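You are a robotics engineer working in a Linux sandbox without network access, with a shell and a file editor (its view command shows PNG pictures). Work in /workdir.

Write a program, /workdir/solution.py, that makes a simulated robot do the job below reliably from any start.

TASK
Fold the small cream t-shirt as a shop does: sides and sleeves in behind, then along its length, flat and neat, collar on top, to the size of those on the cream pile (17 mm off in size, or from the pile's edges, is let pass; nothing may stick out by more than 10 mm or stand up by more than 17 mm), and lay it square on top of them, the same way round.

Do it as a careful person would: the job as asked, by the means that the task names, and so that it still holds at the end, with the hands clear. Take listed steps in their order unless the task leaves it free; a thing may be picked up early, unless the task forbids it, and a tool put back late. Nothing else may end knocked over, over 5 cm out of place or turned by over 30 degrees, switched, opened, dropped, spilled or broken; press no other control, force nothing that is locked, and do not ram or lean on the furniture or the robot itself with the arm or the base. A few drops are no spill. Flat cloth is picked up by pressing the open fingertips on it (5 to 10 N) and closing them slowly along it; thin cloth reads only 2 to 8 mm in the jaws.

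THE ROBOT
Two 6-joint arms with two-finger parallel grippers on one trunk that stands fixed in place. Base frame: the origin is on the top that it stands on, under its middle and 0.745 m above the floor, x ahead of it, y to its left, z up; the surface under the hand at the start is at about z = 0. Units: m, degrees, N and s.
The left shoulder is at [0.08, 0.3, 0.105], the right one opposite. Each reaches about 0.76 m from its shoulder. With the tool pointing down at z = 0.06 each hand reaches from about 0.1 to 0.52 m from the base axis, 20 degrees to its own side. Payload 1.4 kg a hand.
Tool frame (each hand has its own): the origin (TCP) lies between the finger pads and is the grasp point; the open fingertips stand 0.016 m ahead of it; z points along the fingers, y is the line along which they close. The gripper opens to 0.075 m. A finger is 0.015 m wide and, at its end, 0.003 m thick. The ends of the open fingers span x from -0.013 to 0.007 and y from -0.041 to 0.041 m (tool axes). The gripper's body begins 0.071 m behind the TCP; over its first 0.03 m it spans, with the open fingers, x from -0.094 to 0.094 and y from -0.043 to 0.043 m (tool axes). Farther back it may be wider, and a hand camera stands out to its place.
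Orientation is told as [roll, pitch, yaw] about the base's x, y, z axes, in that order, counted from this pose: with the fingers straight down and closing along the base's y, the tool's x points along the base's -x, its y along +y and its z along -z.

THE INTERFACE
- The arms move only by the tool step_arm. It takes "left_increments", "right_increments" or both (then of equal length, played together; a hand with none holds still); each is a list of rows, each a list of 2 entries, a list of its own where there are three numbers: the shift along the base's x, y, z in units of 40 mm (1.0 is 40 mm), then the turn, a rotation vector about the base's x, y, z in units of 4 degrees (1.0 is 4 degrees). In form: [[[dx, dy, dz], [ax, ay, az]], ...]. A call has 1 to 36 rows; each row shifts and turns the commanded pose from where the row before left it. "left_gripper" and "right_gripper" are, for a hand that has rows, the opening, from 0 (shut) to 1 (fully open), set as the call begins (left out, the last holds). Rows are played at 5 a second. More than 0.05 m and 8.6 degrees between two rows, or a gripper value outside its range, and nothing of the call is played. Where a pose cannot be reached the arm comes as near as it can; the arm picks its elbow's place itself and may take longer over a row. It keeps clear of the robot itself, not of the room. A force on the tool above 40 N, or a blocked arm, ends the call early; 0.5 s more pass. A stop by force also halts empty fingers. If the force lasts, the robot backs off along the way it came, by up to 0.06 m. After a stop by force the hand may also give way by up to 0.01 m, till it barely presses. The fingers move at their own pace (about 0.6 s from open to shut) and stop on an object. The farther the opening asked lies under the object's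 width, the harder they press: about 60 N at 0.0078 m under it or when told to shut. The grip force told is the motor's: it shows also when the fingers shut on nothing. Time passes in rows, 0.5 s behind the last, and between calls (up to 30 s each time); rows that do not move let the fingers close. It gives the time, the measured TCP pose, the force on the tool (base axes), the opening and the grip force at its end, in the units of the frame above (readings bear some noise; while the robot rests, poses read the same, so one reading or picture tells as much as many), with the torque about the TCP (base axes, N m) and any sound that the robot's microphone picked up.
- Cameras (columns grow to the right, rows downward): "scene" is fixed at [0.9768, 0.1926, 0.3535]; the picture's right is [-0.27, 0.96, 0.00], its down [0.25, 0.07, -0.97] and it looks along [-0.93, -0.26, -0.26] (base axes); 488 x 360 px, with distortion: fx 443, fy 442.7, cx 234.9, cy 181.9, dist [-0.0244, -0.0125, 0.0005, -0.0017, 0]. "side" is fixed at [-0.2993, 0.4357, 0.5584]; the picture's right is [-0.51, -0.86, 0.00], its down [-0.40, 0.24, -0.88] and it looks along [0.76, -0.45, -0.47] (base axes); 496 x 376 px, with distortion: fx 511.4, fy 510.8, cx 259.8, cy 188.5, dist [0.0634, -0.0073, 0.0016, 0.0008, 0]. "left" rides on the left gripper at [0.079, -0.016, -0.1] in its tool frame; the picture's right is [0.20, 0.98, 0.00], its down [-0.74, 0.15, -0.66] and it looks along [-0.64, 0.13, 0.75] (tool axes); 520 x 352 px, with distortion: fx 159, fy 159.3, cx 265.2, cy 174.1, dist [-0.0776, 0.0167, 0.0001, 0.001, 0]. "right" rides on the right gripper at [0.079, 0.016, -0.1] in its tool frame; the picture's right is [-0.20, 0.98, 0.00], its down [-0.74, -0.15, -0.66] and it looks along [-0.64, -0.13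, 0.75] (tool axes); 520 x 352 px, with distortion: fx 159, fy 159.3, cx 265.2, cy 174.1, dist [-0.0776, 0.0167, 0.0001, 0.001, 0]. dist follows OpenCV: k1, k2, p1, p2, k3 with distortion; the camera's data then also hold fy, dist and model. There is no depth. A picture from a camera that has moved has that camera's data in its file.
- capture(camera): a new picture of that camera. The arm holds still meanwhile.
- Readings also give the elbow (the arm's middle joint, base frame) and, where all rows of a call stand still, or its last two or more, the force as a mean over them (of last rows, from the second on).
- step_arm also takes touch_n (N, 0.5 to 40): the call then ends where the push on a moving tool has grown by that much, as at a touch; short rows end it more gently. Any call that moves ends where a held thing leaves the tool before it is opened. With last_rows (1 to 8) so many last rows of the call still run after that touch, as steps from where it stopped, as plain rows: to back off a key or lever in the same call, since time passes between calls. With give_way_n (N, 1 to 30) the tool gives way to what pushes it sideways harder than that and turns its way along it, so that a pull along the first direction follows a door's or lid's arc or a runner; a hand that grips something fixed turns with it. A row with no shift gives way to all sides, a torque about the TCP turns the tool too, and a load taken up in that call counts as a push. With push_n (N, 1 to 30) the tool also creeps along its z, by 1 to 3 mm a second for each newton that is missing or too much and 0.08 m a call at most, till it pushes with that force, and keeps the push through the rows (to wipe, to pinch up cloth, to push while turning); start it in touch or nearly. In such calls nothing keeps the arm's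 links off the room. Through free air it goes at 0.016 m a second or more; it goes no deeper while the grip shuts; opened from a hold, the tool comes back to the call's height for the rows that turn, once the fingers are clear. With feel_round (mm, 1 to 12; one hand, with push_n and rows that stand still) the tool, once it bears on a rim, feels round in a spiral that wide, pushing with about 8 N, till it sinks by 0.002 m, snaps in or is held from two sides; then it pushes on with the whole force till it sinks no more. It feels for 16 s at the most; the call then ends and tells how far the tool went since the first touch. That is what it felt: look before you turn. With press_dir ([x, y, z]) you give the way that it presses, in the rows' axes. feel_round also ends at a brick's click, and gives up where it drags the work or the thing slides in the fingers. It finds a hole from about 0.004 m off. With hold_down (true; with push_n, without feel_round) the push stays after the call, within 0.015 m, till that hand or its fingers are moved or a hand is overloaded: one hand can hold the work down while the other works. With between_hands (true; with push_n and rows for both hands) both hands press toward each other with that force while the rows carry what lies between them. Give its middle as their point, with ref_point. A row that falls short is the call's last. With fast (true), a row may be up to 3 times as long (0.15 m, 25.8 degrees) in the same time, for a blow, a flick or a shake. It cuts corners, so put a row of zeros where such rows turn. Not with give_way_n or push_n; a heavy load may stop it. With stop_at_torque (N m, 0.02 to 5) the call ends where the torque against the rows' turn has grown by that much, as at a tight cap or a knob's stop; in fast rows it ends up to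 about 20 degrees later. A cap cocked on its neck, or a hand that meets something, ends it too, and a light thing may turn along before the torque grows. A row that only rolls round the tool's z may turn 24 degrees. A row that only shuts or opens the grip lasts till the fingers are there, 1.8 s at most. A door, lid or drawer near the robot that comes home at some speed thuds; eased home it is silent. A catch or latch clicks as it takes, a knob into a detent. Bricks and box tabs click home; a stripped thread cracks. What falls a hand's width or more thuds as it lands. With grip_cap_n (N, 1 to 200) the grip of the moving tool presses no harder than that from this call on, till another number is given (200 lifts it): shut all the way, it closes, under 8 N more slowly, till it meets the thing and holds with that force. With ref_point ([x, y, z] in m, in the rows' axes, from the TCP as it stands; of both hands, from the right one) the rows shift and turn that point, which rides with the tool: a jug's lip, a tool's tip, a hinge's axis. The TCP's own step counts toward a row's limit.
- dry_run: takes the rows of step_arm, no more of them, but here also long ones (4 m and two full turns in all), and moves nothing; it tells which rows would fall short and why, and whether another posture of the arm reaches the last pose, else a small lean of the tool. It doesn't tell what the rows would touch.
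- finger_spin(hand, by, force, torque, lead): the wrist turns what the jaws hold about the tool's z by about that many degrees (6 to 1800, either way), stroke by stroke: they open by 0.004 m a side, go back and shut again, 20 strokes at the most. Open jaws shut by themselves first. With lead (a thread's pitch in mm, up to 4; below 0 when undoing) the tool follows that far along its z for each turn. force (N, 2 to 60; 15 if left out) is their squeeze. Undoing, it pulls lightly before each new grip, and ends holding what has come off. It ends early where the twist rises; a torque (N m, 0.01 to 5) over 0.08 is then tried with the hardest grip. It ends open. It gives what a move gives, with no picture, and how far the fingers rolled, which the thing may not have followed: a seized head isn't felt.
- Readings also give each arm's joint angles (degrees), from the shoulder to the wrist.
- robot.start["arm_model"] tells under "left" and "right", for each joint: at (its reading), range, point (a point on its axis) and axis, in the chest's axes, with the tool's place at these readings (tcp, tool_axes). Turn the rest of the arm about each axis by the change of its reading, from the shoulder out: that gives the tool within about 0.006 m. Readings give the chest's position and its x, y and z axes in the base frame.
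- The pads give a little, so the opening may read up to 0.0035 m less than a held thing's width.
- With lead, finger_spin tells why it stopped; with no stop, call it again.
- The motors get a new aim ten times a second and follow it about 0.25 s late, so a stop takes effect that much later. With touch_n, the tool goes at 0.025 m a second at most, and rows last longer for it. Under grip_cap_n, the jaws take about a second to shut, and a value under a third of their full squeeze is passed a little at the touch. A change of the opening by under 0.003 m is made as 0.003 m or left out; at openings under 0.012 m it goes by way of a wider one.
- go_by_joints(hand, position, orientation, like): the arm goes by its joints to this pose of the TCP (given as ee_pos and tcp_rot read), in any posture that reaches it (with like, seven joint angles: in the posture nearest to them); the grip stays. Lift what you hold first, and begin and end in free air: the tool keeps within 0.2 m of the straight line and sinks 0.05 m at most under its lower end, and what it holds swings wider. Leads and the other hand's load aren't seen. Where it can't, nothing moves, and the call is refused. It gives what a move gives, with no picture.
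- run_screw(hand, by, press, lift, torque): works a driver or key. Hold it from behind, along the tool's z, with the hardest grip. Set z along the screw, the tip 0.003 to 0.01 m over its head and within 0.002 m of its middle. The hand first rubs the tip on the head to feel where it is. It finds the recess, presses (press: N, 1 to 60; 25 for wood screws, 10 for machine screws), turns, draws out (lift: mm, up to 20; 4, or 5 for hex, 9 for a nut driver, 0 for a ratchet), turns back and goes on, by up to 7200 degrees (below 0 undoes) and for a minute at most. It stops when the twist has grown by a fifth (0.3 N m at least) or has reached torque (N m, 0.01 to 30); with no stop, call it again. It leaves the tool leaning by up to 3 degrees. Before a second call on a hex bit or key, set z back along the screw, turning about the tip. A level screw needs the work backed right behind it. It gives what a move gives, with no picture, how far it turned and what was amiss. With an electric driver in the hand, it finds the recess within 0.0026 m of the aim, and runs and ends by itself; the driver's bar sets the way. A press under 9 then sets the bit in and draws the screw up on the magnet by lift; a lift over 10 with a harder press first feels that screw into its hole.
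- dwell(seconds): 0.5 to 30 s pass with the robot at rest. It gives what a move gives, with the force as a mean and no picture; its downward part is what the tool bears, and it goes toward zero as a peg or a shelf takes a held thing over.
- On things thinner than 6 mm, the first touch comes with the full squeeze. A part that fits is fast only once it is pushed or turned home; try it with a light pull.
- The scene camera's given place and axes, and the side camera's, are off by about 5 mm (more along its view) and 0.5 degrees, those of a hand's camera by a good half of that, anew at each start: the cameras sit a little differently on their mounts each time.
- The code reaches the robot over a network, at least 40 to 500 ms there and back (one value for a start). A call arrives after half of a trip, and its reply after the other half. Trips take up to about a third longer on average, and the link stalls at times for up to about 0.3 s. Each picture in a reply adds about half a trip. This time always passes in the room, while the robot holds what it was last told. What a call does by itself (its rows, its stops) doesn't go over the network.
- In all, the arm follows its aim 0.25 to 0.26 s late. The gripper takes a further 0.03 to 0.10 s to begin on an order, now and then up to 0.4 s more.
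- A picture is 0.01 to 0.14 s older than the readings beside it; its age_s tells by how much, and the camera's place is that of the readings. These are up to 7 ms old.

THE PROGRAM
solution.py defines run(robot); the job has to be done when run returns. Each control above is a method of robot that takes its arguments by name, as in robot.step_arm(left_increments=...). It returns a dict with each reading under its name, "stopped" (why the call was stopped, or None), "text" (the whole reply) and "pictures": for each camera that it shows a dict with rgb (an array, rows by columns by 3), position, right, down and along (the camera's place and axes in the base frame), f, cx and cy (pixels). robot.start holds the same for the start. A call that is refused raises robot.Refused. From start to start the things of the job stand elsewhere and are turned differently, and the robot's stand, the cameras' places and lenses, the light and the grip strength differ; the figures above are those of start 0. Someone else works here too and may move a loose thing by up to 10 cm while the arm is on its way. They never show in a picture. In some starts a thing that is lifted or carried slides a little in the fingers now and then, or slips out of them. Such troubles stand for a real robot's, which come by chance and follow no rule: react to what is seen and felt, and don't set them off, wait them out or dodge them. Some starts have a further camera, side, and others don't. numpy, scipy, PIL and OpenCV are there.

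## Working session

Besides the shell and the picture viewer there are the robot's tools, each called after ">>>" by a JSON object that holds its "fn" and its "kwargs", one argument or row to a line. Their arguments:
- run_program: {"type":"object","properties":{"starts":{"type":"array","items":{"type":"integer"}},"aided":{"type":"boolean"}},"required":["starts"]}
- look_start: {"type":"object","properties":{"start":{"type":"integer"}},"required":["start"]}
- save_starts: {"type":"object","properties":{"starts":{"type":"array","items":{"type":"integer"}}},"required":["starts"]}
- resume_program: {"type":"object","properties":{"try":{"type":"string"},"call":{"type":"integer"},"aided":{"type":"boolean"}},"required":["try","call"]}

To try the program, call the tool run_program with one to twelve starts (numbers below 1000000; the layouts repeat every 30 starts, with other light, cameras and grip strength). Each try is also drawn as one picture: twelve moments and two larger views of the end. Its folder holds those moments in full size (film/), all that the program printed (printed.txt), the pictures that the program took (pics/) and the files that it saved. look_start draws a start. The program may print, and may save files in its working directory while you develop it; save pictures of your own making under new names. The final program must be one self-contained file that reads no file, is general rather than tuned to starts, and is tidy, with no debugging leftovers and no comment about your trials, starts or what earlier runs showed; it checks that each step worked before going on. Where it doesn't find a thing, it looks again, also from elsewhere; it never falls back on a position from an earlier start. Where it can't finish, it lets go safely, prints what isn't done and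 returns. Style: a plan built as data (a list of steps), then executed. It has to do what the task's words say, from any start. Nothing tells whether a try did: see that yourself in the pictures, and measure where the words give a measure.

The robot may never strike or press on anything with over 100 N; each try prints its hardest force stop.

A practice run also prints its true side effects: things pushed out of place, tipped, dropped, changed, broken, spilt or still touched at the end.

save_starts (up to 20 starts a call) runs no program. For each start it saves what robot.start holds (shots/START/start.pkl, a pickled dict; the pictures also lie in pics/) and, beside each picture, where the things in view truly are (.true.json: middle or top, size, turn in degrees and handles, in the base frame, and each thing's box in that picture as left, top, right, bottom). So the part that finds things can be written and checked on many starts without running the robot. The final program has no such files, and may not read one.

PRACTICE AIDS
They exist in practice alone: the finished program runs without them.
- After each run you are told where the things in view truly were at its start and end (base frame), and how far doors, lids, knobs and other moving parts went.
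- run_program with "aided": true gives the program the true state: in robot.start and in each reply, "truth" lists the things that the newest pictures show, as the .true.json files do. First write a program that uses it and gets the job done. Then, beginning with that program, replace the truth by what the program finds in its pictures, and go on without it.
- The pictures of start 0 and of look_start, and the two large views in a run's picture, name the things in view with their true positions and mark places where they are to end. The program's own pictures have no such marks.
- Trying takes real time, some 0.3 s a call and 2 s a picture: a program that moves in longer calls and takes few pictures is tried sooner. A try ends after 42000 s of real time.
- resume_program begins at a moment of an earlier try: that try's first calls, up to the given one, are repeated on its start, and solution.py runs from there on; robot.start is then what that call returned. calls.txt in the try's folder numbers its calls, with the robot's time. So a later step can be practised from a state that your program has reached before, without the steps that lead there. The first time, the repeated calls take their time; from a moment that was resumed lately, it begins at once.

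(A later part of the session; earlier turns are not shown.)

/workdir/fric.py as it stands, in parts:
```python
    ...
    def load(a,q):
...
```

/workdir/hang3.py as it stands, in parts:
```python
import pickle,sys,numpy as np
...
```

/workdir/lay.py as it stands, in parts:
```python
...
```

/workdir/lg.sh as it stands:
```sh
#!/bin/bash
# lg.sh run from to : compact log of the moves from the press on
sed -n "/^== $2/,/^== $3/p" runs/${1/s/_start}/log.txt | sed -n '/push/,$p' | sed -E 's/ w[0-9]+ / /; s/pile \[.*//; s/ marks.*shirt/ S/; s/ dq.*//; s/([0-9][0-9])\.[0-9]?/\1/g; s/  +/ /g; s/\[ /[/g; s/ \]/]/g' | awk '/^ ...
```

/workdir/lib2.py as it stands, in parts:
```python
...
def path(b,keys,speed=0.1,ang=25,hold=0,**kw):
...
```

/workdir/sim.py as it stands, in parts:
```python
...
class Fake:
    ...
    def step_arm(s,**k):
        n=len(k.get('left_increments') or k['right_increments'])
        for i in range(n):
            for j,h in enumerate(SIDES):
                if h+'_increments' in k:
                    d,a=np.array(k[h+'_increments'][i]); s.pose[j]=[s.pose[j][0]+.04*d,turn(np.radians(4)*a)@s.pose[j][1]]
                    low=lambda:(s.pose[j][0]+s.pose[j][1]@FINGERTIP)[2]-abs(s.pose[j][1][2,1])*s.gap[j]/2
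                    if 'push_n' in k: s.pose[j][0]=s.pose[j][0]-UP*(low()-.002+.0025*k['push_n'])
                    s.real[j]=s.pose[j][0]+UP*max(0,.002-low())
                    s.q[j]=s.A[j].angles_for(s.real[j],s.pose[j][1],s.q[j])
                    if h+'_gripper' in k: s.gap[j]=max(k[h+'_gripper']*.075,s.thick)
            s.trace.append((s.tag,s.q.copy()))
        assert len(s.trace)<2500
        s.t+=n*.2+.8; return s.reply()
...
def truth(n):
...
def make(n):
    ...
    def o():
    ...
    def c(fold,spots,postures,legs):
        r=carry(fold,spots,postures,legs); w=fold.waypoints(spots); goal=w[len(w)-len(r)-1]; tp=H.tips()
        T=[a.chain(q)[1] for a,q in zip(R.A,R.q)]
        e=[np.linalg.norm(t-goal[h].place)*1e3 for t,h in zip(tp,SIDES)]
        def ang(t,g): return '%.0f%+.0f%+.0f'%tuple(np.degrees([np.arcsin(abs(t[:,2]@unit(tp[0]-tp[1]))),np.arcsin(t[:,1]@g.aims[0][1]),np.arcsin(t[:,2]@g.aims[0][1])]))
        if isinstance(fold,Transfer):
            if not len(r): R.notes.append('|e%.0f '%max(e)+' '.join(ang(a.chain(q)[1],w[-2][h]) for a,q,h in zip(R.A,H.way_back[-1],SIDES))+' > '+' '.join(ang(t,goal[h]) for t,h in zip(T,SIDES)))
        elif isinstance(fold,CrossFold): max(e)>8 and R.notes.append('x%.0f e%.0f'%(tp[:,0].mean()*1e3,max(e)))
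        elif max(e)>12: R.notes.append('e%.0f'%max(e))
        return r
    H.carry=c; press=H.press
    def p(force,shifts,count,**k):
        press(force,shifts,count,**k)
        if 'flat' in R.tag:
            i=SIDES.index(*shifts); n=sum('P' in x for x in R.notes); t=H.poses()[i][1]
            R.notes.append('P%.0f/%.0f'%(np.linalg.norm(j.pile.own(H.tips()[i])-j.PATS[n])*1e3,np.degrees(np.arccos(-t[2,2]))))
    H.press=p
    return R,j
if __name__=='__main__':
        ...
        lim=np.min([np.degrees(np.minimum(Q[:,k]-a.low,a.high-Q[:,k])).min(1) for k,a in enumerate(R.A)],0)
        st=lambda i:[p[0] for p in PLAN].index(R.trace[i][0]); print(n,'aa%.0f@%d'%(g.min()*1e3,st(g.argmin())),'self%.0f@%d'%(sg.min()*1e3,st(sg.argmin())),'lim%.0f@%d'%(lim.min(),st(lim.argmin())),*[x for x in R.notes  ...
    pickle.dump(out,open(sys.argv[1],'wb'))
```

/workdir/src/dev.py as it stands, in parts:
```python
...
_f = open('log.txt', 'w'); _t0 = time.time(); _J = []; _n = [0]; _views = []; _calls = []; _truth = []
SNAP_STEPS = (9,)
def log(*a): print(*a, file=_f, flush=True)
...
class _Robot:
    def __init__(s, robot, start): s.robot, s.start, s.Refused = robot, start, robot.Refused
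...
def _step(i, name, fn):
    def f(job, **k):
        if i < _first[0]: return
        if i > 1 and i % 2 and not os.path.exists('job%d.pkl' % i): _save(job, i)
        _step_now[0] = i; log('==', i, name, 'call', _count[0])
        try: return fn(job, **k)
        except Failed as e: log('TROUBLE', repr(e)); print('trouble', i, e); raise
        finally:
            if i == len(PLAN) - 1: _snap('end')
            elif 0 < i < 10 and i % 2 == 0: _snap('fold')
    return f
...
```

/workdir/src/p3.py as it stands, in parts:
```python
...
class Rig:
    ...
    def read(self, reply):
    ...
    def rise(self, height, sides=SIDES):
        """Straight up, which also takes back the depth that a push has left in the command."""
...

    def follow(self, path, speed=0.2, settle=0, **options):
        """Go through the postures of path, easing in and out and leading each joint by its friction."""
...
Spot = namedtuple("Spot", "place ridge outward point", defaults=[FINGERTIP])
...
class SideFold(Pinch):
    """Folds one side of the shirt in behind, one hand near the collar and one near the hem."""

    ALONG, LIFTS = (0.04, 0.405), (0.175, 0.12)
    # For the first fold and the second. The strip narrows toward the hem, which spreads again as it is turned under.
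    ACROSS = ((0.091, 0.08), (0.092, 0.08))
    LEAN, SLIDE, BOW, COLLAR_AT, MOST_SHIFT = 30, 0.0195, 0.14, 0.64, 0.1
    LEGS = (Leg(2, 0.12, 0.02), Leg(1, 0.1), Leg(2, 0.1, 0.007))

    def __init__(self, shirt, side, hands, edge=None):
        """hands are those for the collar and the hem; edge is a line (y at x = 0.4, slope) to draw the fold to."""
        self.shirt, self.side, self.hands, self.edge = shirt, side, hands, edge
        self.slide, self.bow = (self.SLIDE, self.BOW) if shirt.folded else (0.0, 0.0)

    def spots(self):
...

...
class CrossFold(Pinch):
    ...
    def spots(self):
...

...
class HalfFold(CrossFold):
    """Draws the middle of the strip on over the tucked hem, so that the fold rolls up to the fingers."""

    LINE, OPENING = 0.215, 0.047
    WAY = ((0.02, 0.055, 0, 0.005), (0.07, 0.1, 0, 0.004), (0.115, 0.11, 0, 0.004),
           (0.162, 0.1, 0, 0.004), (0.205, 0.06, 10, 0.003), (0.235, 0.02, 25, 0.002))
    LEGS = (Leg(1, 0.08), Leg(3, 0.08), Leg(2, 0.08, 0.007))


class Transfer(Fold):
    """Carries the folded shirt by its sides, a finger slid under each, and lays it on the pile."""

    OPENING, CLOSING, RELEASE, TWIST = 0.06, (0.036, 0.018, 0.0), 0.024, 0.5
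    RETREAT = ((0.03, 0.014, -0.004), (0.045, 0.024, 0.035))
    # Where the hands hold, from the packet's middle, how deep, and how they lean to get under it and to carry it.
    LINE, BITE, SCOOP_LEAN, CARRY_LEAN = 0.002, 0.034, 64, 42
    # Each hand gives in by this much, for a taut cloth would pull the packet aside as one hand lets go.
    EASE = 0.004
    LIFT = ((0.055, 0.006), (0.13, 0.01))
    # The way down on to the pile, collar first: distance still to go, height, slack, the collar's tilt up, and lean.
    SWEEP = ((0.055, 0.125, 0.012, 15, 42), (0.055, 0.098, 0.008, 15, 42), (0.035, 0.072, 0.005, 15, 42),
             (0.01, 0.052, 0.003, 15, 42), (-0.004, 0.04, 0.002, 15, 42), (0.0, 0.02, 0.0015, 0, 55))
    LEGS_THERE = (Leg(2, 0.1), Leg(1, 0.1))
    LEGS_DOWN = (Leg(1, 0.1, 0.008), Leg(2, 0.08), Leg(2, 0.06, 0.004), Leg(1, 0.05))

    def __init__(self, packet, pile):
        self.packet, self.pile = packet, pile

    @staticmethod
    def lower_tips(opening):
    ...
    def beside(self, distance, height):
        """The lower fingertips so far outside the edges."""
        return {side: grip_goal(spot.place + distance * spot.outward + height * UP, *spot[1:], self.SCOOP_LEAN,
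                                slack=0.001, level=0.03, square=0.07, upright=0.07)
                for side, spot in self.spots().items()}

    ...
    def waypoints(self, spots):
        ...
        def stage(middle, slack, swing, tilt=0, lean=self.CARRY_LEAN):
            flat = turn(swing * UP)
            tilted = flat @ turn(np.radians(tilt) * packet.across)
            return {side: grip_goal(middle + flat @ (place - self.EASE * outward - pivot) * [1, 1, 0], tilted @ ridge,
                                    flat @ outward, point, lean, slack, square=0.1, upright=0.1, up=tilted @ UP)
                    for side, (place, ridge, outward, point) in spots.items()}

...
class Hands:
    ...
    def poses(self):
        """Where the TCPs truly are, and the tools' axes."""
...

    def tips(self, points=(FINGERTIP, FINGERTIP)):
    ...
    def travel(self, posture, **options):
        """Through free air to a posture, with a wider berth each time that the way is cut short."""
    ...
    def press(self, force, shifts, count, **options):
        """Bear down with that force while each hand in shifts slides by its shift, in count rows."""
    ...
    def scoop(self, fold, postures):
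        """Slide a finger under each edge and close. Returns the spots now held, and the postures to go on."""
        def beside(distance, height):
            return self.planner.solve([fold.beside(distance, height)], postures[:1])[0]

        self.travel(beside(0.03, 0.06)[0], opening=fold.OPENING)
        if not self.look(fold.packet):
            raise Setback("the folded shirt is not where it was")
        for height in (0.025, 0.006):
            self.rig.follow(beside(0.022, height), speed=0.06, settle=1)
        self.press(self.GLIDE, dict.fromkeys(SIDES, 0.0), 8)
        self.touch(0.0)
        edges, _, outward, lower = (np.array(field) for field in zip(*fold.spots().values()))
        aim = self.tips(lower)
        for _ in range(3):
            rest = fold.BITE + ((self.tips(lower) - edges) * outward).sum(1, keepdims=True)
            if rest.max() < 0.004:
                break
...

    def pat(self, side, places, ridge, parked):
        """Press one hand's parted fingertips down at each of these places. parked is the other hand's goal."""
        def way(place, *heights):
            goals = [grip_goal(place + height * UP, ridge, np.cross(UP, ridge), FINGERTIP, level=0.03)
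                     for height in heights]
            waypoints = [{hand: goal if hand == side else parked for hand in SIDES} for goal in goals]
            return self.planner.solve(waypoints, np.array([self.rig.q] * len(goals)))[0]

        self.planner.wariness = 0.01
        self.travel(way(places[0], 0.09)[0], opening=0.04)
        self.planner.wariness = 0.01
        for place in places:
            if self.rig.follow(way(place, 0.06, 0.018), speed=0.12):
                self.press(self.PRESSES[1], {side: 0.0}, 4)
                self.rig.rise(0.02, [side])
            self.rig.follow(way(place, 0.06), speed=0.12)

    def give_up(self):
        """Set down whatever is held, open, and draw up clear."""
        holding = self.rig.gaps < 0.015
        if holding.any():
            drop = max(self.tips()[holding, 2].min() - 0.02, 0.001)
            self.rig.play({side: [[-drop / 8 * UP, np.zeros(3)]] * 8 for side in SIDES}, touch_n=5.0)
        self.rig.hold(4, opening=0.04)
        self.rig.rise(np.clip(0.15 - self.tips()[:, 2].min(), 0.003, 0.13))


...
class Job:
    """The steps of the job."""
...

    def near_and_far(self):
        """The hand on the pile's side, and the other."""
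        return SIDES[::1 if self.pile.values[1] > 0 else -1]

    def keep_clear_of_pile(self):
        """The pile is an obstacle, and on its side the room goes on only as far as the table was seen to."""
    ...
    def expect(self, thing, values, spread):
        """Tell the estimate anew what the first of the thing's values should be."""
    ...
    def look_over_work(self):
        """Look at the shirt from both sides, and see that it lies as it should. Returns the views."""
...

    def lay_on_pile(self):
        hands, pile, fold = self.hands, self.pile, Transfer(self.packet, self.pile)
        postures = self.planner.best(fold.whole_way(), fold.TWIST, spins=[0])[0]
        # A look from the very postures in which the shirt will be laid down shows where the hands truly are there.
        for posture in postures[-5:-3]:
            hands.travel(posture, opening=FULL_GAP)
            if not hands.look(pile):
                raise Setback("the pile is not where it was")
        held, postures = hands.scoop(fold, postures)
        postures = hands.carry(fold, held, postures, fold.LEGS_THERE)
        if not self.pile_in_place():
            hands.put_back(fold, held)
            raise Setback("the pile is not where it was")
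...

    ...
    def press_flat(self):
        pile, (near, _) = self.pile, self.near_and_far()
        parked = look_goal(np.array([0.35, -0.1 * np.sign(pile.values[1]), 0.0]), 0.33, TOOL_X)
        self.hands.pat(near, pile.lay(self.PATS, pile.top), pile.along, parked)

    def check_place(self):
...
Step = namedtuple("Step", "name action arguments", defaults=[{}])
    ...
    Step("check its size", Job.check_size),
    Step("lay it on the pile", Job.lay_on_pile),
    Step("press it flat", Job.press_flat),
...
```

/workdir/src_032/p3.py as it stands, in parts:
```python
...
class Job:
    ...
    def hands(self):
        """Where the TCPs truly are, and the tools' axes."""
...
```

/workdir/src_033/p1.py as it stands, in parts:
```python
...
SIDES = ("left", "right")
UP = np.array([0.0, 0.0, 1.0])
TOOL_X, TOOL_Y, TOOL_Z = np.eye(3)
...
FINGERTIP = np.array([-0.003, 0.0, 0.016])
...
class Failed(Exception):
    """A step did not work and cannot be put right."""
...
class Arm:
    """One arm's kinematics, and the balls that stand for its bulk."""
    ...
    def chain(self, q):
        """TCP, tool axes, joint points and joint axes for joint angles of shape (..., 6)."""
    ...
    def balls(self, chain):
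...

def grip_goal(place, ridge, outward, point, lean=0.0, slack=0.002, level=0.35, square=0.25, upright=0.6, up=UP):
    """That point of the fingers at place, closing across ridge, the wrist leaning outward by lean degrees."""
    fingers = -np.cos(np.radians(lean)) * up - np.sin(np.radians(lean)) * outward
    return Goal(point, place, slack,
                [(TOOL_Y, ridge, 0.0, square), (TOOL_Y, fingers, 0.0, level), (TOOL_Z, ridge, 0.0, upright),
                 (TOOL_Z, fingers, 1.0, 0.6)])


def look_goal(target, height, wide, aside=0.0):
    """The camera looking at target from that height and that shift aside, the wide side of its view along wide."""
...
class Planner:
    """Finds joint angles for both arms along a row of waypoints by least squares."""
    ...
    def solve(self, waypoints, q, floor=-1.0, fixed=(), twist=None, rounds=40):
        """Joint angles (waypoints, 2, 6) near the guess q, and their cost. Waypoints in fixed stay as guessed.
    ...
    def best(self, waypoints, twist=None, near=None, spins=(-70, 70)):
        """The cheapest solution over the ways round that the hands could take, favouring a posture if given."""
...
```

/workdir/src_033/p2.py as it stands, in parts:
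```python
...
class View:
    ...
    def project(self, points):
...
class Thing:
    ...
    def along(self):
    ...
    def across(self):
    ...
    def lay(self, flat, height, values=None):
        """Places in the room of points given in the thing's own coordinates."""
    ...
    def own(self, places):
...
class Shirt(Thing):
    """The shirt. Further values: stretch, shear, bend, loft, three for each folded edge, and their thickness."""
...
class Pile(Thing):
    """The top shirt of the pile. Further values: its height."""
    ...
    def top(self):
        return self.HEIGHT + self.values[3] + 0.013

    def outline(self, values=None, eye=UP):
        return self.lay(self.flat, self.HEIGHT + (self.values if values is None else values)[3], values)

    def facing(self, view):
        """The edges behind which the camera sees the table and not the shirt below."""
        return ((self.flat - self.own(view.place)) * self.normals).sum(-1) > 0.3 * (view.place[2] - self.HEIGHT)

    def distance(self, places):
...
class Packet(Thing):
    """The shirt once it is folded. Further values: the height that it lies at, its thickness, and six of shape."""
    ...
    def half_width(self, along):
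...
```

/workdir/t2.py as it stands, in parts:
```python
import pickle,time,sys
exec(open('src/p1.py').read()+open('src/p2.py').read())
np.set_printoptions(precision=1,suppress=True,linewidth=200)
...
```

```bash
cd /workdir && python hang3.py runs/037_start45 runs/037_start80 runs/037_start38 | sed 's/ hem.*top/ top/'; ./lg.sh 037s45 9 10 120 | sed 's/ Fz[^m]*/ /' | tail -19| head -15;  ./lg.sh 037s80 9 10 120 | sed 's/ Fz[^m]*/ /' | tail -19 | head -15; python t15.py runs/037_start*
```

```text
037_start45
   69 neck 356,2,68 corn 269,31,97 444,-29,80 308,193,99 486,140,95 top 152
   71 neck 95,-114,128 corn 7,-100,164 187,-129,141 14,62,162 197,43,154 top 218
   74 neck 3,-37,108 corn -76,-20,151 85,-56,125 -72,146,151 106,113,104 top 203
   76 neck -10,-57,77 corn -84,-41,115 72,-65,82 -88,131,99 90,99,53 top 157
   78 neck -5,-75,44 corn -91,-64,80 79,-93,45 -87,108,73 91,96,54 top 119
   80 neck -4,-78,48 corn -90,-64,86 82,-96,61 -85,106,75 93,88,56 top 129
   82 neck -2,-79,43 corn -82,-76,68 82,-104,49 -88,103,65 92,92,53 top 106
   84 neck -9,-77,43 corn -89,-72,63 69,-108,54 -90,106,59 92,89,56 top 105
   86 neck -10,-77,43 corn -99,-68,42 69,-109,53 -93,109,50 92,90,55 top 93
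   90 neck -10,-79,43 corn -99,-78,40 72,-109,50 -92,111,47 90,94,54 top 76
037_start80
   63 neck 236,-75,52 corn 144,-49,77 303,-109,75 203,106,86 359,45,84 top 145
   65 neck 59,-133,127 corn -28,-121,169 134,-156,133 -1,33,162 162,5,137 top 227
   68 neck -15,-38,120 corn -106,-27,161 56,-64,141 -78,122,160 76,95,137 top 216
   70 neck -16,-39,109 corn -108,-28,152 55,-61,128 -83,122,146 73,98,121 top 205
   72 neck -14,-49,60 corn -111,-34,95 59,-67,81 -85,113,86 70,94,69 top 150
   74 neck -5,-85,44 corn -107,-72,66 67,-101,67 -85,81,56 79,59,65 top 126
   76 neck -5,-86,43 corn -109,-72,62 62,-114,55 -86,81,54 80,64,54 top 122
   78 neck -7,-91,43 corn -99,-85,45 67,-104,54 -82,84,72 79,66,63 top 102
   80 neck -9,-92,43 corn -99,-85,43 62,-106,57 -84,88,69 79,64,63 top 99
   82 neck -9,-92,43 corn -99,-88,38 61,-109,54 -85,90,68 79,65,61 top 95
   86 neck -11,-95,43 corn -104,-84,44 57,-118,51 -84,97,59 78,68,51 top 80
037_start38
   65 neck 354,-36,104 corn 260,-28,132 442,-33,129 272,138,98 439,135,74 top 158
   67 neck 115,-58,157 corn 32,-40,207 202,-56,179 45,125,140 209,106,116 top 217
   70 neck 4,-33,160 corn -41,-46,188 88,-27,184 -70,149,132 89,124,94 top 222
   72 neck -2,-50,110 corn -81,-30,162 80,-46,143 -77,136,85 86,116,55 top 169
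   74 neck 0,-87,74 corn -80,-71,126 81,-83,107 -80,103,74 85,107,59 top 135
   76 neck -4,-85,43 corn -83,-76,92 80,-89,71 -82,102,70 85,106,58 top 108
   78 neck -6,-85,43 corn -84,-75,93 77,-93,59 -83,104,69 85,109,58 top 107
   80 neck -6,-86,43 corn -102,-78,50 79,-93,55 -84,105,67 85,110,57 top 89
   84 neck -6,-88,43 corn -95,-87,55 82,-93,54 -85,113,59 83,113,55 top 77
t263 n4 push=3.0 tips [516 55 30] [531 -38 31] gap [59 59] 
t264 n3 push=3.0 tips [516 55 30] [529 -35 31] gap [59 59] 
t266 n3 open=0.036 tips [510 56 19] [520 -40 20] gap [35 35] 
t268 n3 open=0.018 tips [504 59 11] [516 -46 17] gap [18 16] 
t269 n3 open=0.0 tips [505 60 9.6] [521 -46 9.8] gap [8.3 8.8] 
t271 n3 tips [503 60 11] [519 -47 18] gap [8.3 8.8] 
t274 n8 tips [502 57 115] [517 -47 122] gap [8.3 8.8] miss [-2.7 2.4 -14] [1.7 -2.9 -5.7]
t280 n18 tips [367 -203 174] [364 -305 178] gap [8. 8.5] miss [-1.7 2.1 4.] [0.8 1.1 8.3]
 fit73 r [100] tip own [-287 -191] z178 S [514 6.3 7.7] [-0. 18 5.1 5.4 2.7 -2.5 0.8 -0.9] 
t285 n9 tips [439 -302 150] [440 -401 156] gap [8. 8.5] miss [-0.4 1.1 -5.6] [3.3 1.9 0.6]
t288 n6 tips [430 -314 108] [422 -413 112] gap [8. 8.5] miss [-2.3 -1.1 -4.3] [-2. -0. 1.9]
t291 n6 tips [398 -311 69] [388 -412 73] gap [8. 8.5] miss [3.1 -0.1 -11] [1.5 -1.1 -6.8]
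t294 n3 tips [397 -312 86] [385 -411 82] gap [8. 8.5] miss [1.5 -0.8 5.2] [-1. 0.3 2.]
t297 n5 tips [396 -309 59] [389 -409 61] gap [8. 8.5] miss [-3.1 1.9 -1.] [-1.8 1.9 0.3]
t300 n3 open=0.024 tips [397 -310 57] [391 -413 60] gap [24 8.5] 
t225 n3 push=3.0 tips [555 89 30] [558 28 31] gap [59 59] 
t226 n3 open=0.036 tips [545 93 19] [552 20 20] gap [35 35] 
t228 n3 open=0.018 tips [538 96 10] [550 5.9 11] gap [15 17] 
t229 n3 open=0.0 tips [536 97 11] [548 3.5 12] gap [7.3 9.2] 
t230 n3 tips [533 97 16] [545 2.5 15] gap [7.3 9.2] 
t234 n8 tips [534 93 111] [543 1. 111] gap [7.3 9.2] miss [-1.1 2. -17] [-0.1 -4.9 -17]
t238 n13 tips [437 -66 168] [432 -154 184] gap [7.3 9.2] miss [0.2 2.7 -2.4] [6.9 0.1 11]
 fit67 r [nan] tip own [-192 -139] z184 S [548 52 6.7] [-0. 41 2.9 -4.7 0.1 -1. 0.7 11] 
t241 n9 tips [504 -168 171] [499 -257 176] gap [7.1 9.] miss [-2.4 1.7 11] [1.8 -0.9 9.1]
t243 n3 tips [507 -171 157] [498 -259 164] gap [7.1 9.] miss [0.6 -1. -2.8] [0.9 -2.9 -2.3]
t246 n6 tips [501 -172 105] [486 -259 107] gap [7.1 9.] miss [0.4 0.9 -8.4] [3.4 -2. -6.9]
t249 n7 tips [467 -165 94] [444 -248 84] gap [7.1 9.] miss [2.2 -0.8 12] [0. 0. 2.8]
t251 n4 tips [464 -162 64] [444 -248 80] gap [7.1 9.] miss [-1.5 1.7 -17] [-0.2 -0.9 -1.4]
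t253 n5 tips [468 -167 82] [446 -248 64] gap [7.1 9.] miss [-0.7 -2. 20] [-2.7 0.9 2.4]
t255 n3 open=0.024 tips [471 -166 91] [446 -252 63] gap [24 9.] 
037s108  s100  -7 -3+61  +6 -1-71 | s101  -8 -3+34  +2 -1-55 | s 94 -10 -1+16  +3 +2-55
037s33   s107  -3 -1+62 +14 -3-68 | s104  -0 -1+48 +16 -5-53 | s 94  +1 +3 +1 +13 +4-76
037s38   s 99  -5 +0+70  +9 -3-63 | s100  -2 -0+46 +10 -4-48 | s 90  -6 +2+20  +8 +1-51
037s40   s107  -0 +1+62 +14 -5-70 | s108  -1 -0+45 +13 -6-59 | s 95  +5 +4+19 +11 -1-79
037s44   s109 -10+12+64 +11 -4-59 | s107  -9+11+52 +11 -4-46 | s103 -11+14+42 +12 +1-47
037s45   s106  +1 +1+65  -1 +1-68 | s104  +3 +1+56  -7 +5-59 | s 95  +0 -1+73  -3 -0-16
037s80   s 88  -3 +1+66  -5 +9-66 | s 88  +1 -0+66  -8+10-54 | s 78  +1 -0+91  -0 +5-33
037s88   s 98  -8 -4+64  +5 -1-68 | s 95 -10 -5+50  +4 -2-59 | s 81  -7 +1+17 -12 +7-85
```

```bash
cd /workdir && python crop.py v/a.jpg 4 320 037s45:held:2:scene 037s45:held:-2:scene 037s45:held:-1:scene 037s45:gone:1:scene  037s80:held:2:side 037s80:held:-2:side 037s80:held:-1:side 037s80:gone:1:side 037s38:held:2:scene 037s38:held:-2:scene 037s38:held:-1:scene 037s38:gone:1:scene
```

```text
(no output)
```

View /workdir/v/a.jpg

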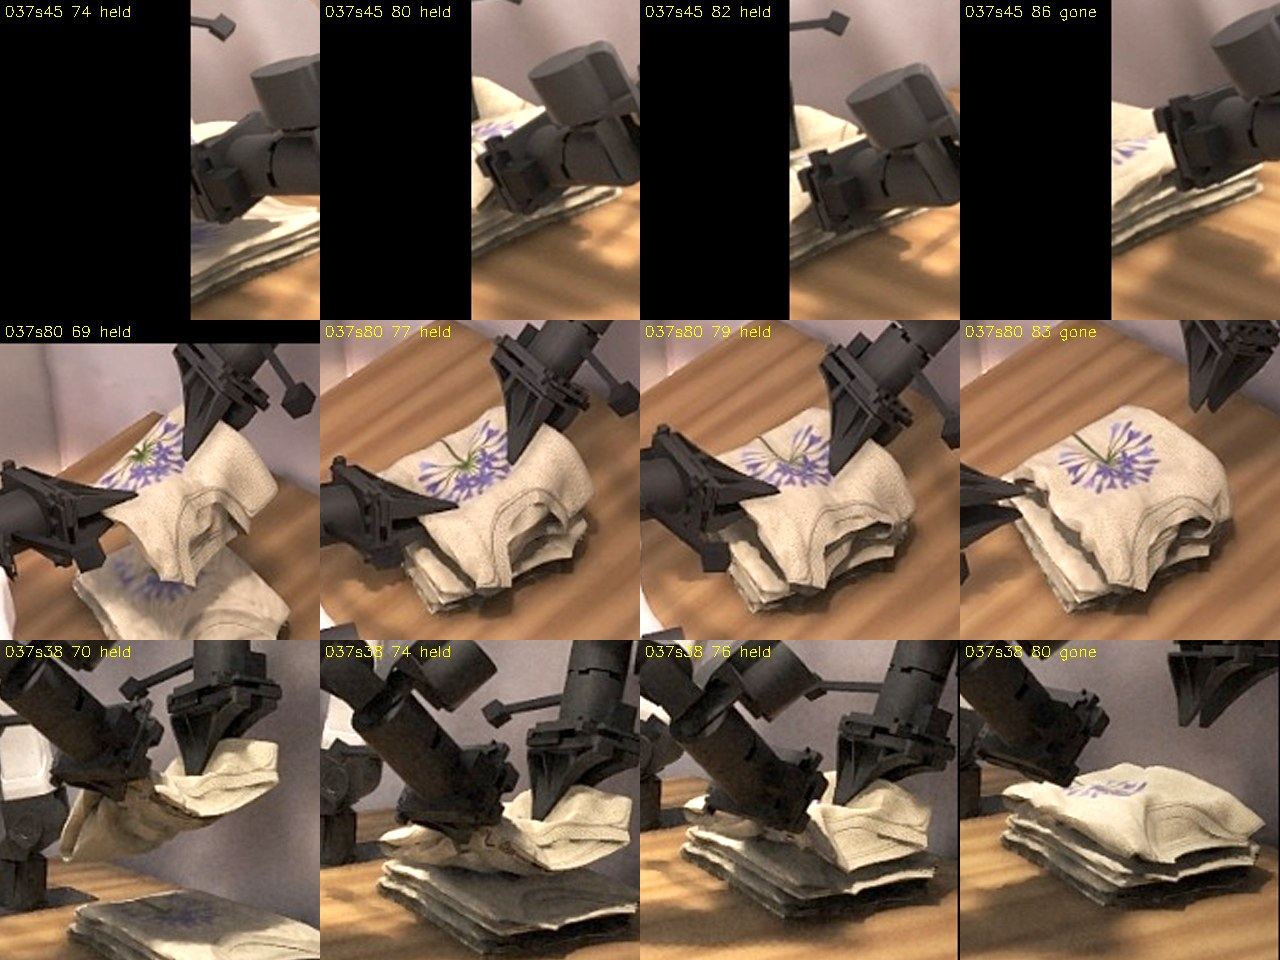

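```bash
cd /workdir && export OMP_NUM_THREADS=1 OPENBLAS_NUM_THREADS=1; cat > tab.py <<'E'
# tab.py out cols size step run ... -> the work on the table at a check step, from above, both hands' views halved together
import sys; from top import *
np.set_printoptions(precision=0,suppress=True,linewidth=200)
out,cols,size,step=sys.argv[1],int(sys.argv[2]),int(sys.argv[3]),int(sys.argv[4]); ims=[]
for run in sys.argv[5:]:
    D=load(run); V=[d for d in D['views'] if d.get('at')==step][-2:]; P=Packet() if step>=8 else Shirt(); P.values=V[-1]['packet' if step>=8 else 'shirt']; h=.15 if step>=8 else .25; c=0 if step>=8 else .21
    g=np.stack(np.meshgrid(np.linspace(h,-h,size),np.linspace(c-h,c+h,size)),-1); im=np.zeros((size,size,3),np.uint8)
    for d in V:
        v=mk(d); px=v.project(P.lay(g,.014 if step>=8 else .007)).astype(np.float32); a=cv2.remap(d['pic']['rgb'][:,:,::-1].copy(),px[...,0],px[...,1],cv2.INTER_CUBIC); m=g[...,0]*P.own(v.place)[0]>0
        im[m]=np.clip(a*(240/np.percentile(a,98)),0,255).astype(np.uint8)[m]
    f=lambda p:tuple(np.round((np.array(p)*[-1,1]+h)/(2*h)*size).astype(int).tolist()); L=.1145 if step>=8 else .22
    cv2.rectangle(im,f((-.0945,-L)),f((.0945,L)),(0,200,0),1); cv2.putText(im,run,(4,16),0,.5,(255,255,0),1); ims.append(im)
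    S=[d for d in D['views'] if d.get('at')==4]; S=S[-1]['shirt']*1e3 if S else np.zeros(14)
    if step>=8: print(run,'strip',S[10:13],S[7:10],'packet w %.0f %.0f len %.0f'%(182+2e3*P.values[5],172+2e3*P.values[6],226+1e3*P.values[7]),P.values[8:]*1e3)
while len(ims)%cols: ims.append(0*ims[0])
cv2.imwrite(out,np.vstack([np.hstack(ims[i:i+cols]) for i in range(0,len(ims),cols)]),[1,88])
E
python tab.py v/a.jpg 4 320 8 037s38 037s40 037s45 037s44 037s88 037s108 037s80 037s33
```

```text
037s38 strip [96. 73. -4.] [93. 76.  3.] packet w 194 167 len 223 [2. 3. 1.]
037s40 strip [94. 82. -4.] [100.  74.   1.] packet w 204 171 len 222 [ 1. -0. -1.]
037s45 strip [96. 90.  2.] [92. 78. -2.] packet w 191 182 len 229 [-2.  1. -3.]
037s44 strip [88. 80. -2.] [99. 78.  1.] packet w 194 176 len 221 [-2. -4. -3.]
037s88 strip [90. 91. -6.] [87. 74. -2.] packet w 186 160 len 225 [2. 3. 0.]
037s108 strip [105.  82.  -7.] [94. 75.  2.] packet w 203 164 len 224 [-1. -3.  9.]
037s80 strip [94. 73. -0.] [84. 81. -0.] packet w 187 164 len 225 [-1.  0.  9.]
037s33 strip [89. 78. -4.] [95. 77. -1.] packet w 200 165 len 225 [-0. -1.  9.]
```

View /workdir/v/a.jpg

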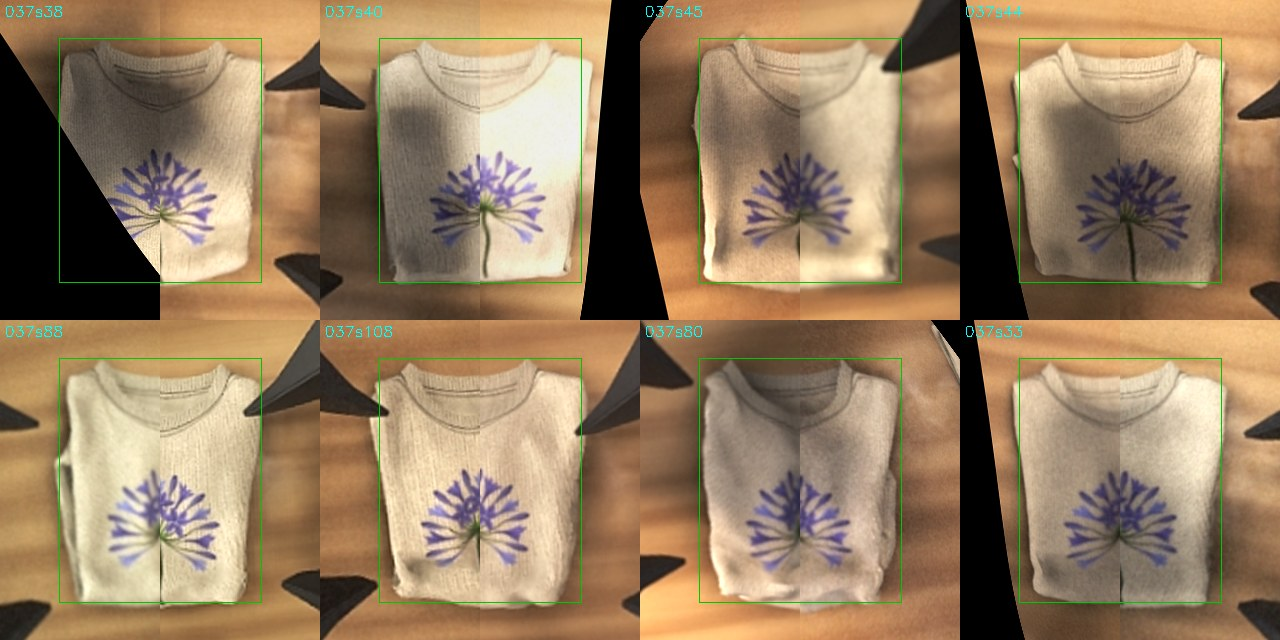

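```bash
cd /workdir && export OMP_NUM_THREADS=1 OPENBLAS_NUM_THREADS=1 && cp -r src src_037 && python - <<'E'
def sub(p,pairs):
    s=open(p).read()
    for a,b in pairs:
        assert s.count(a)==1,(s.count(a),a); s=s.replace(a,b)
    open(p,'w').write(s)
open('ed.py','w').write('''def sub(p,*pairs):
    s=open(p).read()
    for a,b in pairs:
        assert s.count(a)==1,(s.count(a),a); s=s.replace(a,b)
    open(p,'w').write(s)
def between(p,a,b,new):
    s=open(p).read(); i=s.index(a); j=s.index(b,i); open(p,'w').write(s[:i]+new+s[j:])
''')
sub('src/p1.py',[('''def grip_goal(place, ridge, outward, point, lean=0.0, slack=0.002, level=0.35, square=0.25, upright=0.6, up=UP):
    """That point of the fingers at place, closing across ridge, the wrist leaning outward by lean degrees."""
''','''def grip_goal(place, ridge, outward, point, lean=0.0, slack=0.002, slant=0.0, up=UP,
              level=0.35, square=0.25, upright=0.6):
    """That point of the fingers at place, closing across ridge.

    The wrist leans outward by lean degrees, and the fingers slant toward ridge by slant degrees.
    level, square and upright are the slacks of the lean, of the closing line and of the slant.
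    """
'''),('''                [(TOOL_Y, ridge, 0.0, square), (TOOL_Y, fingers, 0.0, level), (TOOL_Z, ridge, 0.0, upright),
                 (TOOL_Z, fingers, 1.0, 0.6)])''','''                [(TOOL_Y, ridge, 0.0, square), (TOOL_Y, fingers, 0.0, level),
                 (TOOL_Z, ridge, np.sin(np.radians(slant)), upright), (TOOL_Z, fingers, 1.0, 0.6)])''')])
sub('src/p3.py',[
('ACROSS = ((0.091, 0.08), (0.092, 0.08))','ACROSS = ((0.089, 0.081), (0.09, 0.081))'),
('LINE, OPENING = 0.215, 0.047','LINE, OPENING = 0.222, 0.047'),
('0.002, 0.034, 64, 42','0.0, 0.033, 61, 42'),
('''    def __init__(self, packet, pile):
        self.packet, self.pile = packet, pile
''','''    def __init__(self, packet, pile):
        self.packet, self.pile = packet, pile
        self.slant = np.interp(packet.values[0], *self.SLANTS) * np.sign(packet.along[0])
'''),
('''    # Each hand gives in''','''    # The farther ahead the packet lies, the more the fingers slant ahead, which spares the arms a full stretch.
    SLANTS = (0.3, 0.5), (0, 22)
    # Each hand gives in'''),
('slack=0.001, level=0.03, square=0.07, upright=0.07)','slack=0.001, slant=self.slant, level=0.03, square=0.07, upright=0.07)'),
('flat @ outward, point, lean, slack, square=0.1, upright=0.1, up=tilted @ UP)','flat @ outward, point, lean, slack, self.slant, tilted @ UP,\n                                    square=0.1, upright=0.1)'),
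('''    def lay_on_pile(self):
''','''    def make_room(self):
        """Draw the packet aside till a hand that lies flat has room between it and the pile."""
        packet, (_, far) = self.packet, self.near_and_far()
        for _ in range(3):
            side = -np.sign(packet.across[1] * self.pile.values[1])
            edge = packet.lay([(-side * packet.half_width(along), along) for along in (-0.07, 0.0, 0.07)], 0.0)
            lack = Transfer.ROOM - self.pile.distance(edge).min()
            if lack <= 0:
                return
            shift = (lack + 0.012) * side * packet.across
            spot = Spot(packet.lay([side * 0.05, 0.025], 0.0), packet.across, packet.along)
            moved = self.hands.bear_on(far, [spot], 0.07, shift)
            self.expect(packet, packet.values[:3] + moved * [1, 1, 0], [0.01, 0.015, 0.08])
            self.look_over_work()
        raise Failed("the folded shirt could not be drawn clear of the pile")

    def lay_on_pile(self):
'''),
('''        pile, (near, _) = self.pile, self.near_and_far()
        parked = look_goal(np.array([0.35, -0.1 * np.sign(pile.values[1]), 0.0]), 0.33, TOOL_X)
        self.hands.pat(near, pile.lay(self.PATS, pile.top), pile.along, parked)
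''','''        spots = [Spot(place, self.pile.along, self.pile.across) for place in self.pile.lay(self.PATS, self.pile.top)]
        self.hands.bear_on(self.near_and_far()[0], spots, 0.04)
'''),
('''    Step("lay it on the pile"''','''    Step("make room beside it", Job.make_room),
    Step("lay it on the pile"'''),
('''    # Each hand gives in''','''    # The room that a hand needs beside the packet.
    ROOM = 0.14
    # Each hand gives in'''),
('beside(0.022, height)','beside(0.018, height)'),
])
from ed import *
between('src/p3.py','    def pat(self','    def give_up','''    def bear_on(self, side, spots, opening, shift=None):
        """Press one hand's parted fingertips down on each spot, and slide them by shift if that is given.

        The other hand stands aside. Returns how far the fingertips slid at the last spot.
        """
        def way(spot, *heights):
            goals = [grip_goal(spot.place + height * UP, *spot[1:], level=0.03) for height in heights]
            self.planner.wariness = 0.01
            return [{side: goal, SIDES[1 - k]: aside} for goal in goals]

        def go(waypoints):
            return self.rig.follow(self.planner.solve(waypoints, np.array([self.rig.q] * len(waypoints)))[0], 0.12)

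        k, slid = SIDES.index(side), np.zeros(3)
        aside = look_goal(np.array([0.35, -0.2 * self.rig.arms[k].sign, 0.0]), 0.33, TOOL_X)
        self.travel(self.planner.best(way(spots[0], 0.09), near=self.rig.q)[0][0], opening=opening)
        for spot in spots:
            if go(way(spot, 0.06, 0.018)):
                self.press(self.PRESSES[0], {side: 0.0}, 5)
                if shift is not None:
                    before = self.tips()[k]
                    self.press(self.GLIDE, {side: shift}, int(np.linalg.norm(shift) / 0.006) + 1)
                self.rig.rise(0.02, [side])
                if shift is not None:
                    slid = (self.tips()[k] - before) * [1, 1, 0]
            go(way(spot._replace(place=spot.place + slid), 0.06))
        return slid

''')
s=open('sim.py').read()
s=s.replace("    H.press=p\n","""        if 'lay it' in R.tag and not any('gap' in x for x in R.notes):
            B=[a.balls(a.chain(q)) for a,q in zip(R.A,R.q)]; f=Transfer(j.packet,j.pile); g=f.beside(.018,0); T=[t for _,t in H.poses()]
            R.notes.append('at %.0f,%.0f gap%.0f'%(*j.packet.values[:2]*1e3,min((j.pile.distance(b)-Arm.RADII).min() for b in B)*1e3)+''.join(' %.0f%+.0f%+.0f'%tuple(np.degrees([np.arcsin(abs(t[2,1])),np.arcsin(t[:,1]@j.packet.along),np.arcsin(t[:,2]@j.packet.along)])) for t in T))
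    H.press=p
""").replace("R.notes.append('P%.0f/%.0f'%(np.linalg.norm(j.pile.own(H.tips()[i])-j.PATS[n])*1e3,np.degrees(np.arccos(-t[2,2]))))","R.notes.append('P%.0f'%(np.linalg.norm(j.pile.own(H.tips()[i])-j.PATS[n])*1e3))").replace("*[x for x in R.notes if x]","*[x for x in R.notes if x and x not in ('P0','P1','P2','P3') and 'see' not in x]").replace("max(e)>8 and","max(e)>12 and")
s=s.replace("(low()-.002+.0025*k['push_n'])","(low()-.002+.0025*k['push_n'])").replace("*s.gap[j]/2\n","*s.gap[j]/2-.05*('flat' in s.tag)\n")
open('sim.py','w').write(s)
sub('src/dev.py',('SNAP_STEPS = (9,)','SNAP_STEPS = (10,)'),("if i > 1 and i % 2 and not","if i in (3, 5, 7, 9, 10, 11) and not"),("elif 0 < i < 10 and i % 2 == 0:","elif i in (2, 4, 6, 8, 9):"))
E
timeout 570 python sim.py v/o.pkl 6 14 16 27 17 0 20 29 12 15 2
```

```text
6 aa13@3 self-7@10 lim4@10 at 217,-124 gap9 61+0-0 47-25-0 |e0 30+1+3 45-1+1 > 35-1-1 48+1-1
14 aa19@2 self-6@10 lim4@10 at 217,-100 gap35 61+0-0 50-19+4 |e0 40+1+1 46-1+1 > 43-1-1 48+1-1
16 aa16@1 self-7@10 lim4@10 at 215,-113 gap35 61+0-0 48-22+2 |e0 41+1+1 45-1+1 > 44-1-1 47+1-1
27 aa15@1 self-6@10 lim4@10 at 216,-103 gap30 61+0-0 50-20+3 |e0 32+0+1 47-1+1 > 30-1-2 50+1-1
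17 aa15@1 self-6@10 lim4@3 at 216,-98 gap37 61+0-0 51-18+4 |e0 31+0+1 60-1-2 > 26-1-3 65+1-3
0 aa14@3 self65@1 lim3@10 at 540,72 gap36 61+0+22 61-0+22 |e0 81-2+17 26+1+2 > 78+2+18 27-1+16
20 aa16@3 self74@1 lim4@3 at 510,145 gap37 61-0+22 61-0+22 |e0 80-1+19 49+1+20 > 77+2+20 48-1+25
29 aa20@3 self54@1 lim4@10 at 516,127 gap44 61+0+22 61-0+22 |e0 78-2+7 34+1+19 > 74+1+7 35-1+25
12 aa16@3 self57@1 lim3@10 at 521,22 gap51 61+0+22 61-0+22 |e0 58-1+21 2-0+4 > 55+1+23 8-1+20
15 aa16@3 self52@1 lim3@10 at 499,19 gap49 61+0+22 61-0+22 |e0 78-1+18 4+1+3 > 75+2+19 4+2+19
2 aa22@4 self42@1 lim3@10 at 504,31 gap52 61+0+22 61-0+22 |e0 70-1+20 7+1+14 > 66+1+22 8-0+22
```

```bash
cd /workdir && export OMP_NUM_THREADS=1 OPENBLAS_NUM_THREADS=1 && cat > v/t22.py <<'E'
import sys; sys.path.insert(0,'/workdir')
from sim import *
from scipy.optimize import least_squares
R=Fake(0); print(np.degrees(R.A[0].low),np.degrees(R.A[0].high), np.linalg.norm(np.diff(np.vstack([R.A[0].points,R.A[0].tcp]),axis=0),axis=1)*1e3)
for n in (0,20,29,15,2,10,28,11):
    sh,pl=truth(n); P=Pile(); P.values=np.r_[pl,0]; k=0 if pl[1]<0 else 1; a=R.A[k]; out=-P.across*np.sign(P.across[1]*pl[1]); place=P.lay([0,0],.065)+.052*out; fw=P.along*np.sign(P.along[0]); row=[]
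    for sl in (0,15,30,45,60):
        best=None
        for lean in range(20,91,5):
            f=-np.cos(np.radians(lean))*UP-np.sin(np.radians(lean))*out; z=np.cos(np.radians(sl))*f+np.sin(np.radians(sl))*fw; y=np.cross(fw,f); y*=np.sign(y[1]-y[2]*(1 if k==0 else -1))
            def r(q): t,T=a.chain(q)[:2]; return np.r_[(t+T@FINGERTIP-place)*10,T[:,2]-z,T[:,1]-y]
            q0=np.radians([-50*a.sign*a.axes[0,2],50,50,50,90,0]); o=least_squares(r,q0,bounds=(a.low+Planner.JOINT_MARGIN,a.high-Planner.JOINT_MARGIN))
            if o.cost<2e-4: best=lean,np.degrees(o.x); break
        row.append('%d:%s'%(sl,best and '%d%s'%(best[0],best[1][2:5])))
    print(n,*row)
E
timeout 500 python v/t22.py | sed 's/\. */ /g'
```

```text
[-148 -88 2 -88 2 -118 ] [173 118 175 88 178 118 ] [ 46 264 252 84 53 138 ]
0 0:85[ 32 -15 31 ] 15:60[39 19 57 ] 30:40[32 35 85 ] 45:30[ 41 28 106 ] 60:20[ 47 18 125 ]
20 0:80[32 17 17 ] 15:50[36 43 52 ] 30:20[32 52 89 ] 45:20[ 67 21 100 ] 60:20[ 87 -5 111 ]
29 0:None 15:80[32 2 26 ] 30:45[34 35 63 ] 45:20[46 30 94 ] 60:20[ 74 -1 104 ]
15 0:80[34 -8 42 ] 15:60[40 15 66 ] 30:45[32 30 91 ] 45:40[ 42 21 110 ] 60:30[ 32 24 130 ]
2 0:65[32 33 36 ] 15:45[41 40 63 ] 30:25[35 48 92 ] 45:20[ 59 27 108 ] 60:20[ 78 3 122 ]
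10 0:65[32 21 47 ] 15:50[38 30 71 ] 30:40[42 30 93 ] 45:30[ 38 33 114 ] 60:20[ 32 32 134 ]
28 0:None 15:None 30:55[35 23 59 ] 45:25[32 33 94 ] 60:20[ 59 7 108 ]
11 0:None 15:65[32 19 48 ] 30:45[36 29 75 ] 45:25[ 32 35 103 ] 60:20[ 55 12 118 ]
```

```bash
cd /workdir && export OMP_NUM_THREADS=1 OPENBLAS_NUM_THREADS=1 && python - <<'E'
from ed import *
sub('src/p3.py',
('''        self.slant = np.interp(packet.values[0], *self.SLANTS) * np.sign(packet.along[0])
''','''        self.slants = {side: np.interp(packet.values[0], self.AHEAD, slants) * np.sign(packet.along[0])
                       for side, slants in zip(pile.near_and_far, self.SLANTS)}
'''),
('''    # The farther ahead the packet lies, the more the fingers slant ahead, which spares the arms a full stretch.
    SLANTS = (0.3, 0.5), (0, 22)
''','''    # The farther ahead the packet lies, the more the near and the far hand slant ahead, to spare a full stretch.
    AHEAD, SLANTS = (0.25, 0.48), ((0, 10), (4, 38))
'''),
('slant=self.slant, level','slant=self.slants[side], level'),
('slack, self.slant, tilted','slack, self.slants[side], tilted'),
('0.0, 0.033, 61, 42','0.0, 0.033, 58, 42'),
('ROOM = 0.14\n','ROOM = 0.115\n'),
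('''            shift = (lack + 0.012) * side * packet.across
            spot = Spot(packet.lay([side * 0.05, 0.025], 0.0), packet.across, packet.along)
''','''            # Close to the robot it is drawn ahead as well, away from the far arm's foot.
            shift = (lack + 0.012) * (side * packet.across + [packet.values[0] < 0.3, 0, 0])
            spot = Spot(packet.lay([side * 0.052, -0.012], 0.0), packet.across, packet.along)
'''),
('''    def near_and_far(self):
        """The hand on the pile's side, and the other."""
        return SIDES[::1 if self.pile.values[1] > 0 else -1]

''',''))
s=open('src/p3.py').read().replace('self.near_and_far()','self.pile.near_and_far'); open('src/p3.py','w').write(s)
sub('src/p2.py',('''        return self.HEIGHT + self.values[3] + 0.013

''','''        return self.HEIGHT + self.values[3] + 0.013

    @property
    def near_and_far(self):
        """The hand on the pile's side, and the other."""
        return SIDES[::1 if self.values[1] > 0 else -1]

'''))
E
timeout 570 python sim.py v/o.pkl 6 14 16 27 17 25 9 0 20 29 12 15
```

```text
6 aa13@3 self8@10 lim4@3 at 331,-99 gap9 58+0-4 58-0-13 |e0 23+3+2 36-1-15 > 28+1-3 39+1-17
14 aa19@2 self16@11 lim4@10 at 306,-76 gap15 58+0-2 58-1-7 |e0 40+1-1 41-1-11 > 42-1-4 44+1-14
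16 aa16@1 self10@7 lim4@10 at 316,-89 gap11 58+0-3 58-0-10 |e0 41+1-2 38-1-13 > 44-1-4 41+1-15
27 aa15@1 self9@10 lim4@3 at 309,-78 gap30 58+0-3 58-1-8 |e0 31+1-0 41-1-12 > 30-1-4 44+1-14
17 aa15@1 self10@10 lim4@3 at 303,-73 gap40 58+0-2 58-1-6 |e0 33+1-1 43-1-11 > 28-1-5 46+1-14
25 aa15@3 self10@10 lim4@3 at 301,-69 gap44 58+0-2 58-1-6 |e0 32+0-1 42-1-10 > 30-1-4 45+1-13
9 aa19@2 self17@11 lim4@3 at 287,-52 gap32 58+0-2 58-1-2 |e0 28+0-0 44-1-8 > 27-1-3 47+1-11
0 aa14@3 self65@1 lim3@10 at 545,37 gap24 58+0+38 58-0+10 |e0 80-2+31 28+1-8 > 77+1+32 29-1+6
20 aa16@3 self74@1 lim4@3 at 514,121 gap45 58+0+38 58-0+10 |e0 80-2+33 49+1+8 > 76+1+34 50-1+13
29 aa20@3 self54@1 lim4@10 at 522,90 gap46 58+0+38 58-0+10 |e0 77-3+20 36+1+8 > 74+0+21 38-1+13
12 aa16@3 self57@1 lim3@10 at 521,22 gap81 58+0+38 58-0+10 |e0 58-1+37 5-0+1 > 55+1+39 6-1+11
15 aa16@3 self52@1 lim3@10 at 499,19 gap63 58+0+38 58-0+10 |e0 78-2+32 6-0-4 > 75+1+34 6+0+10
```

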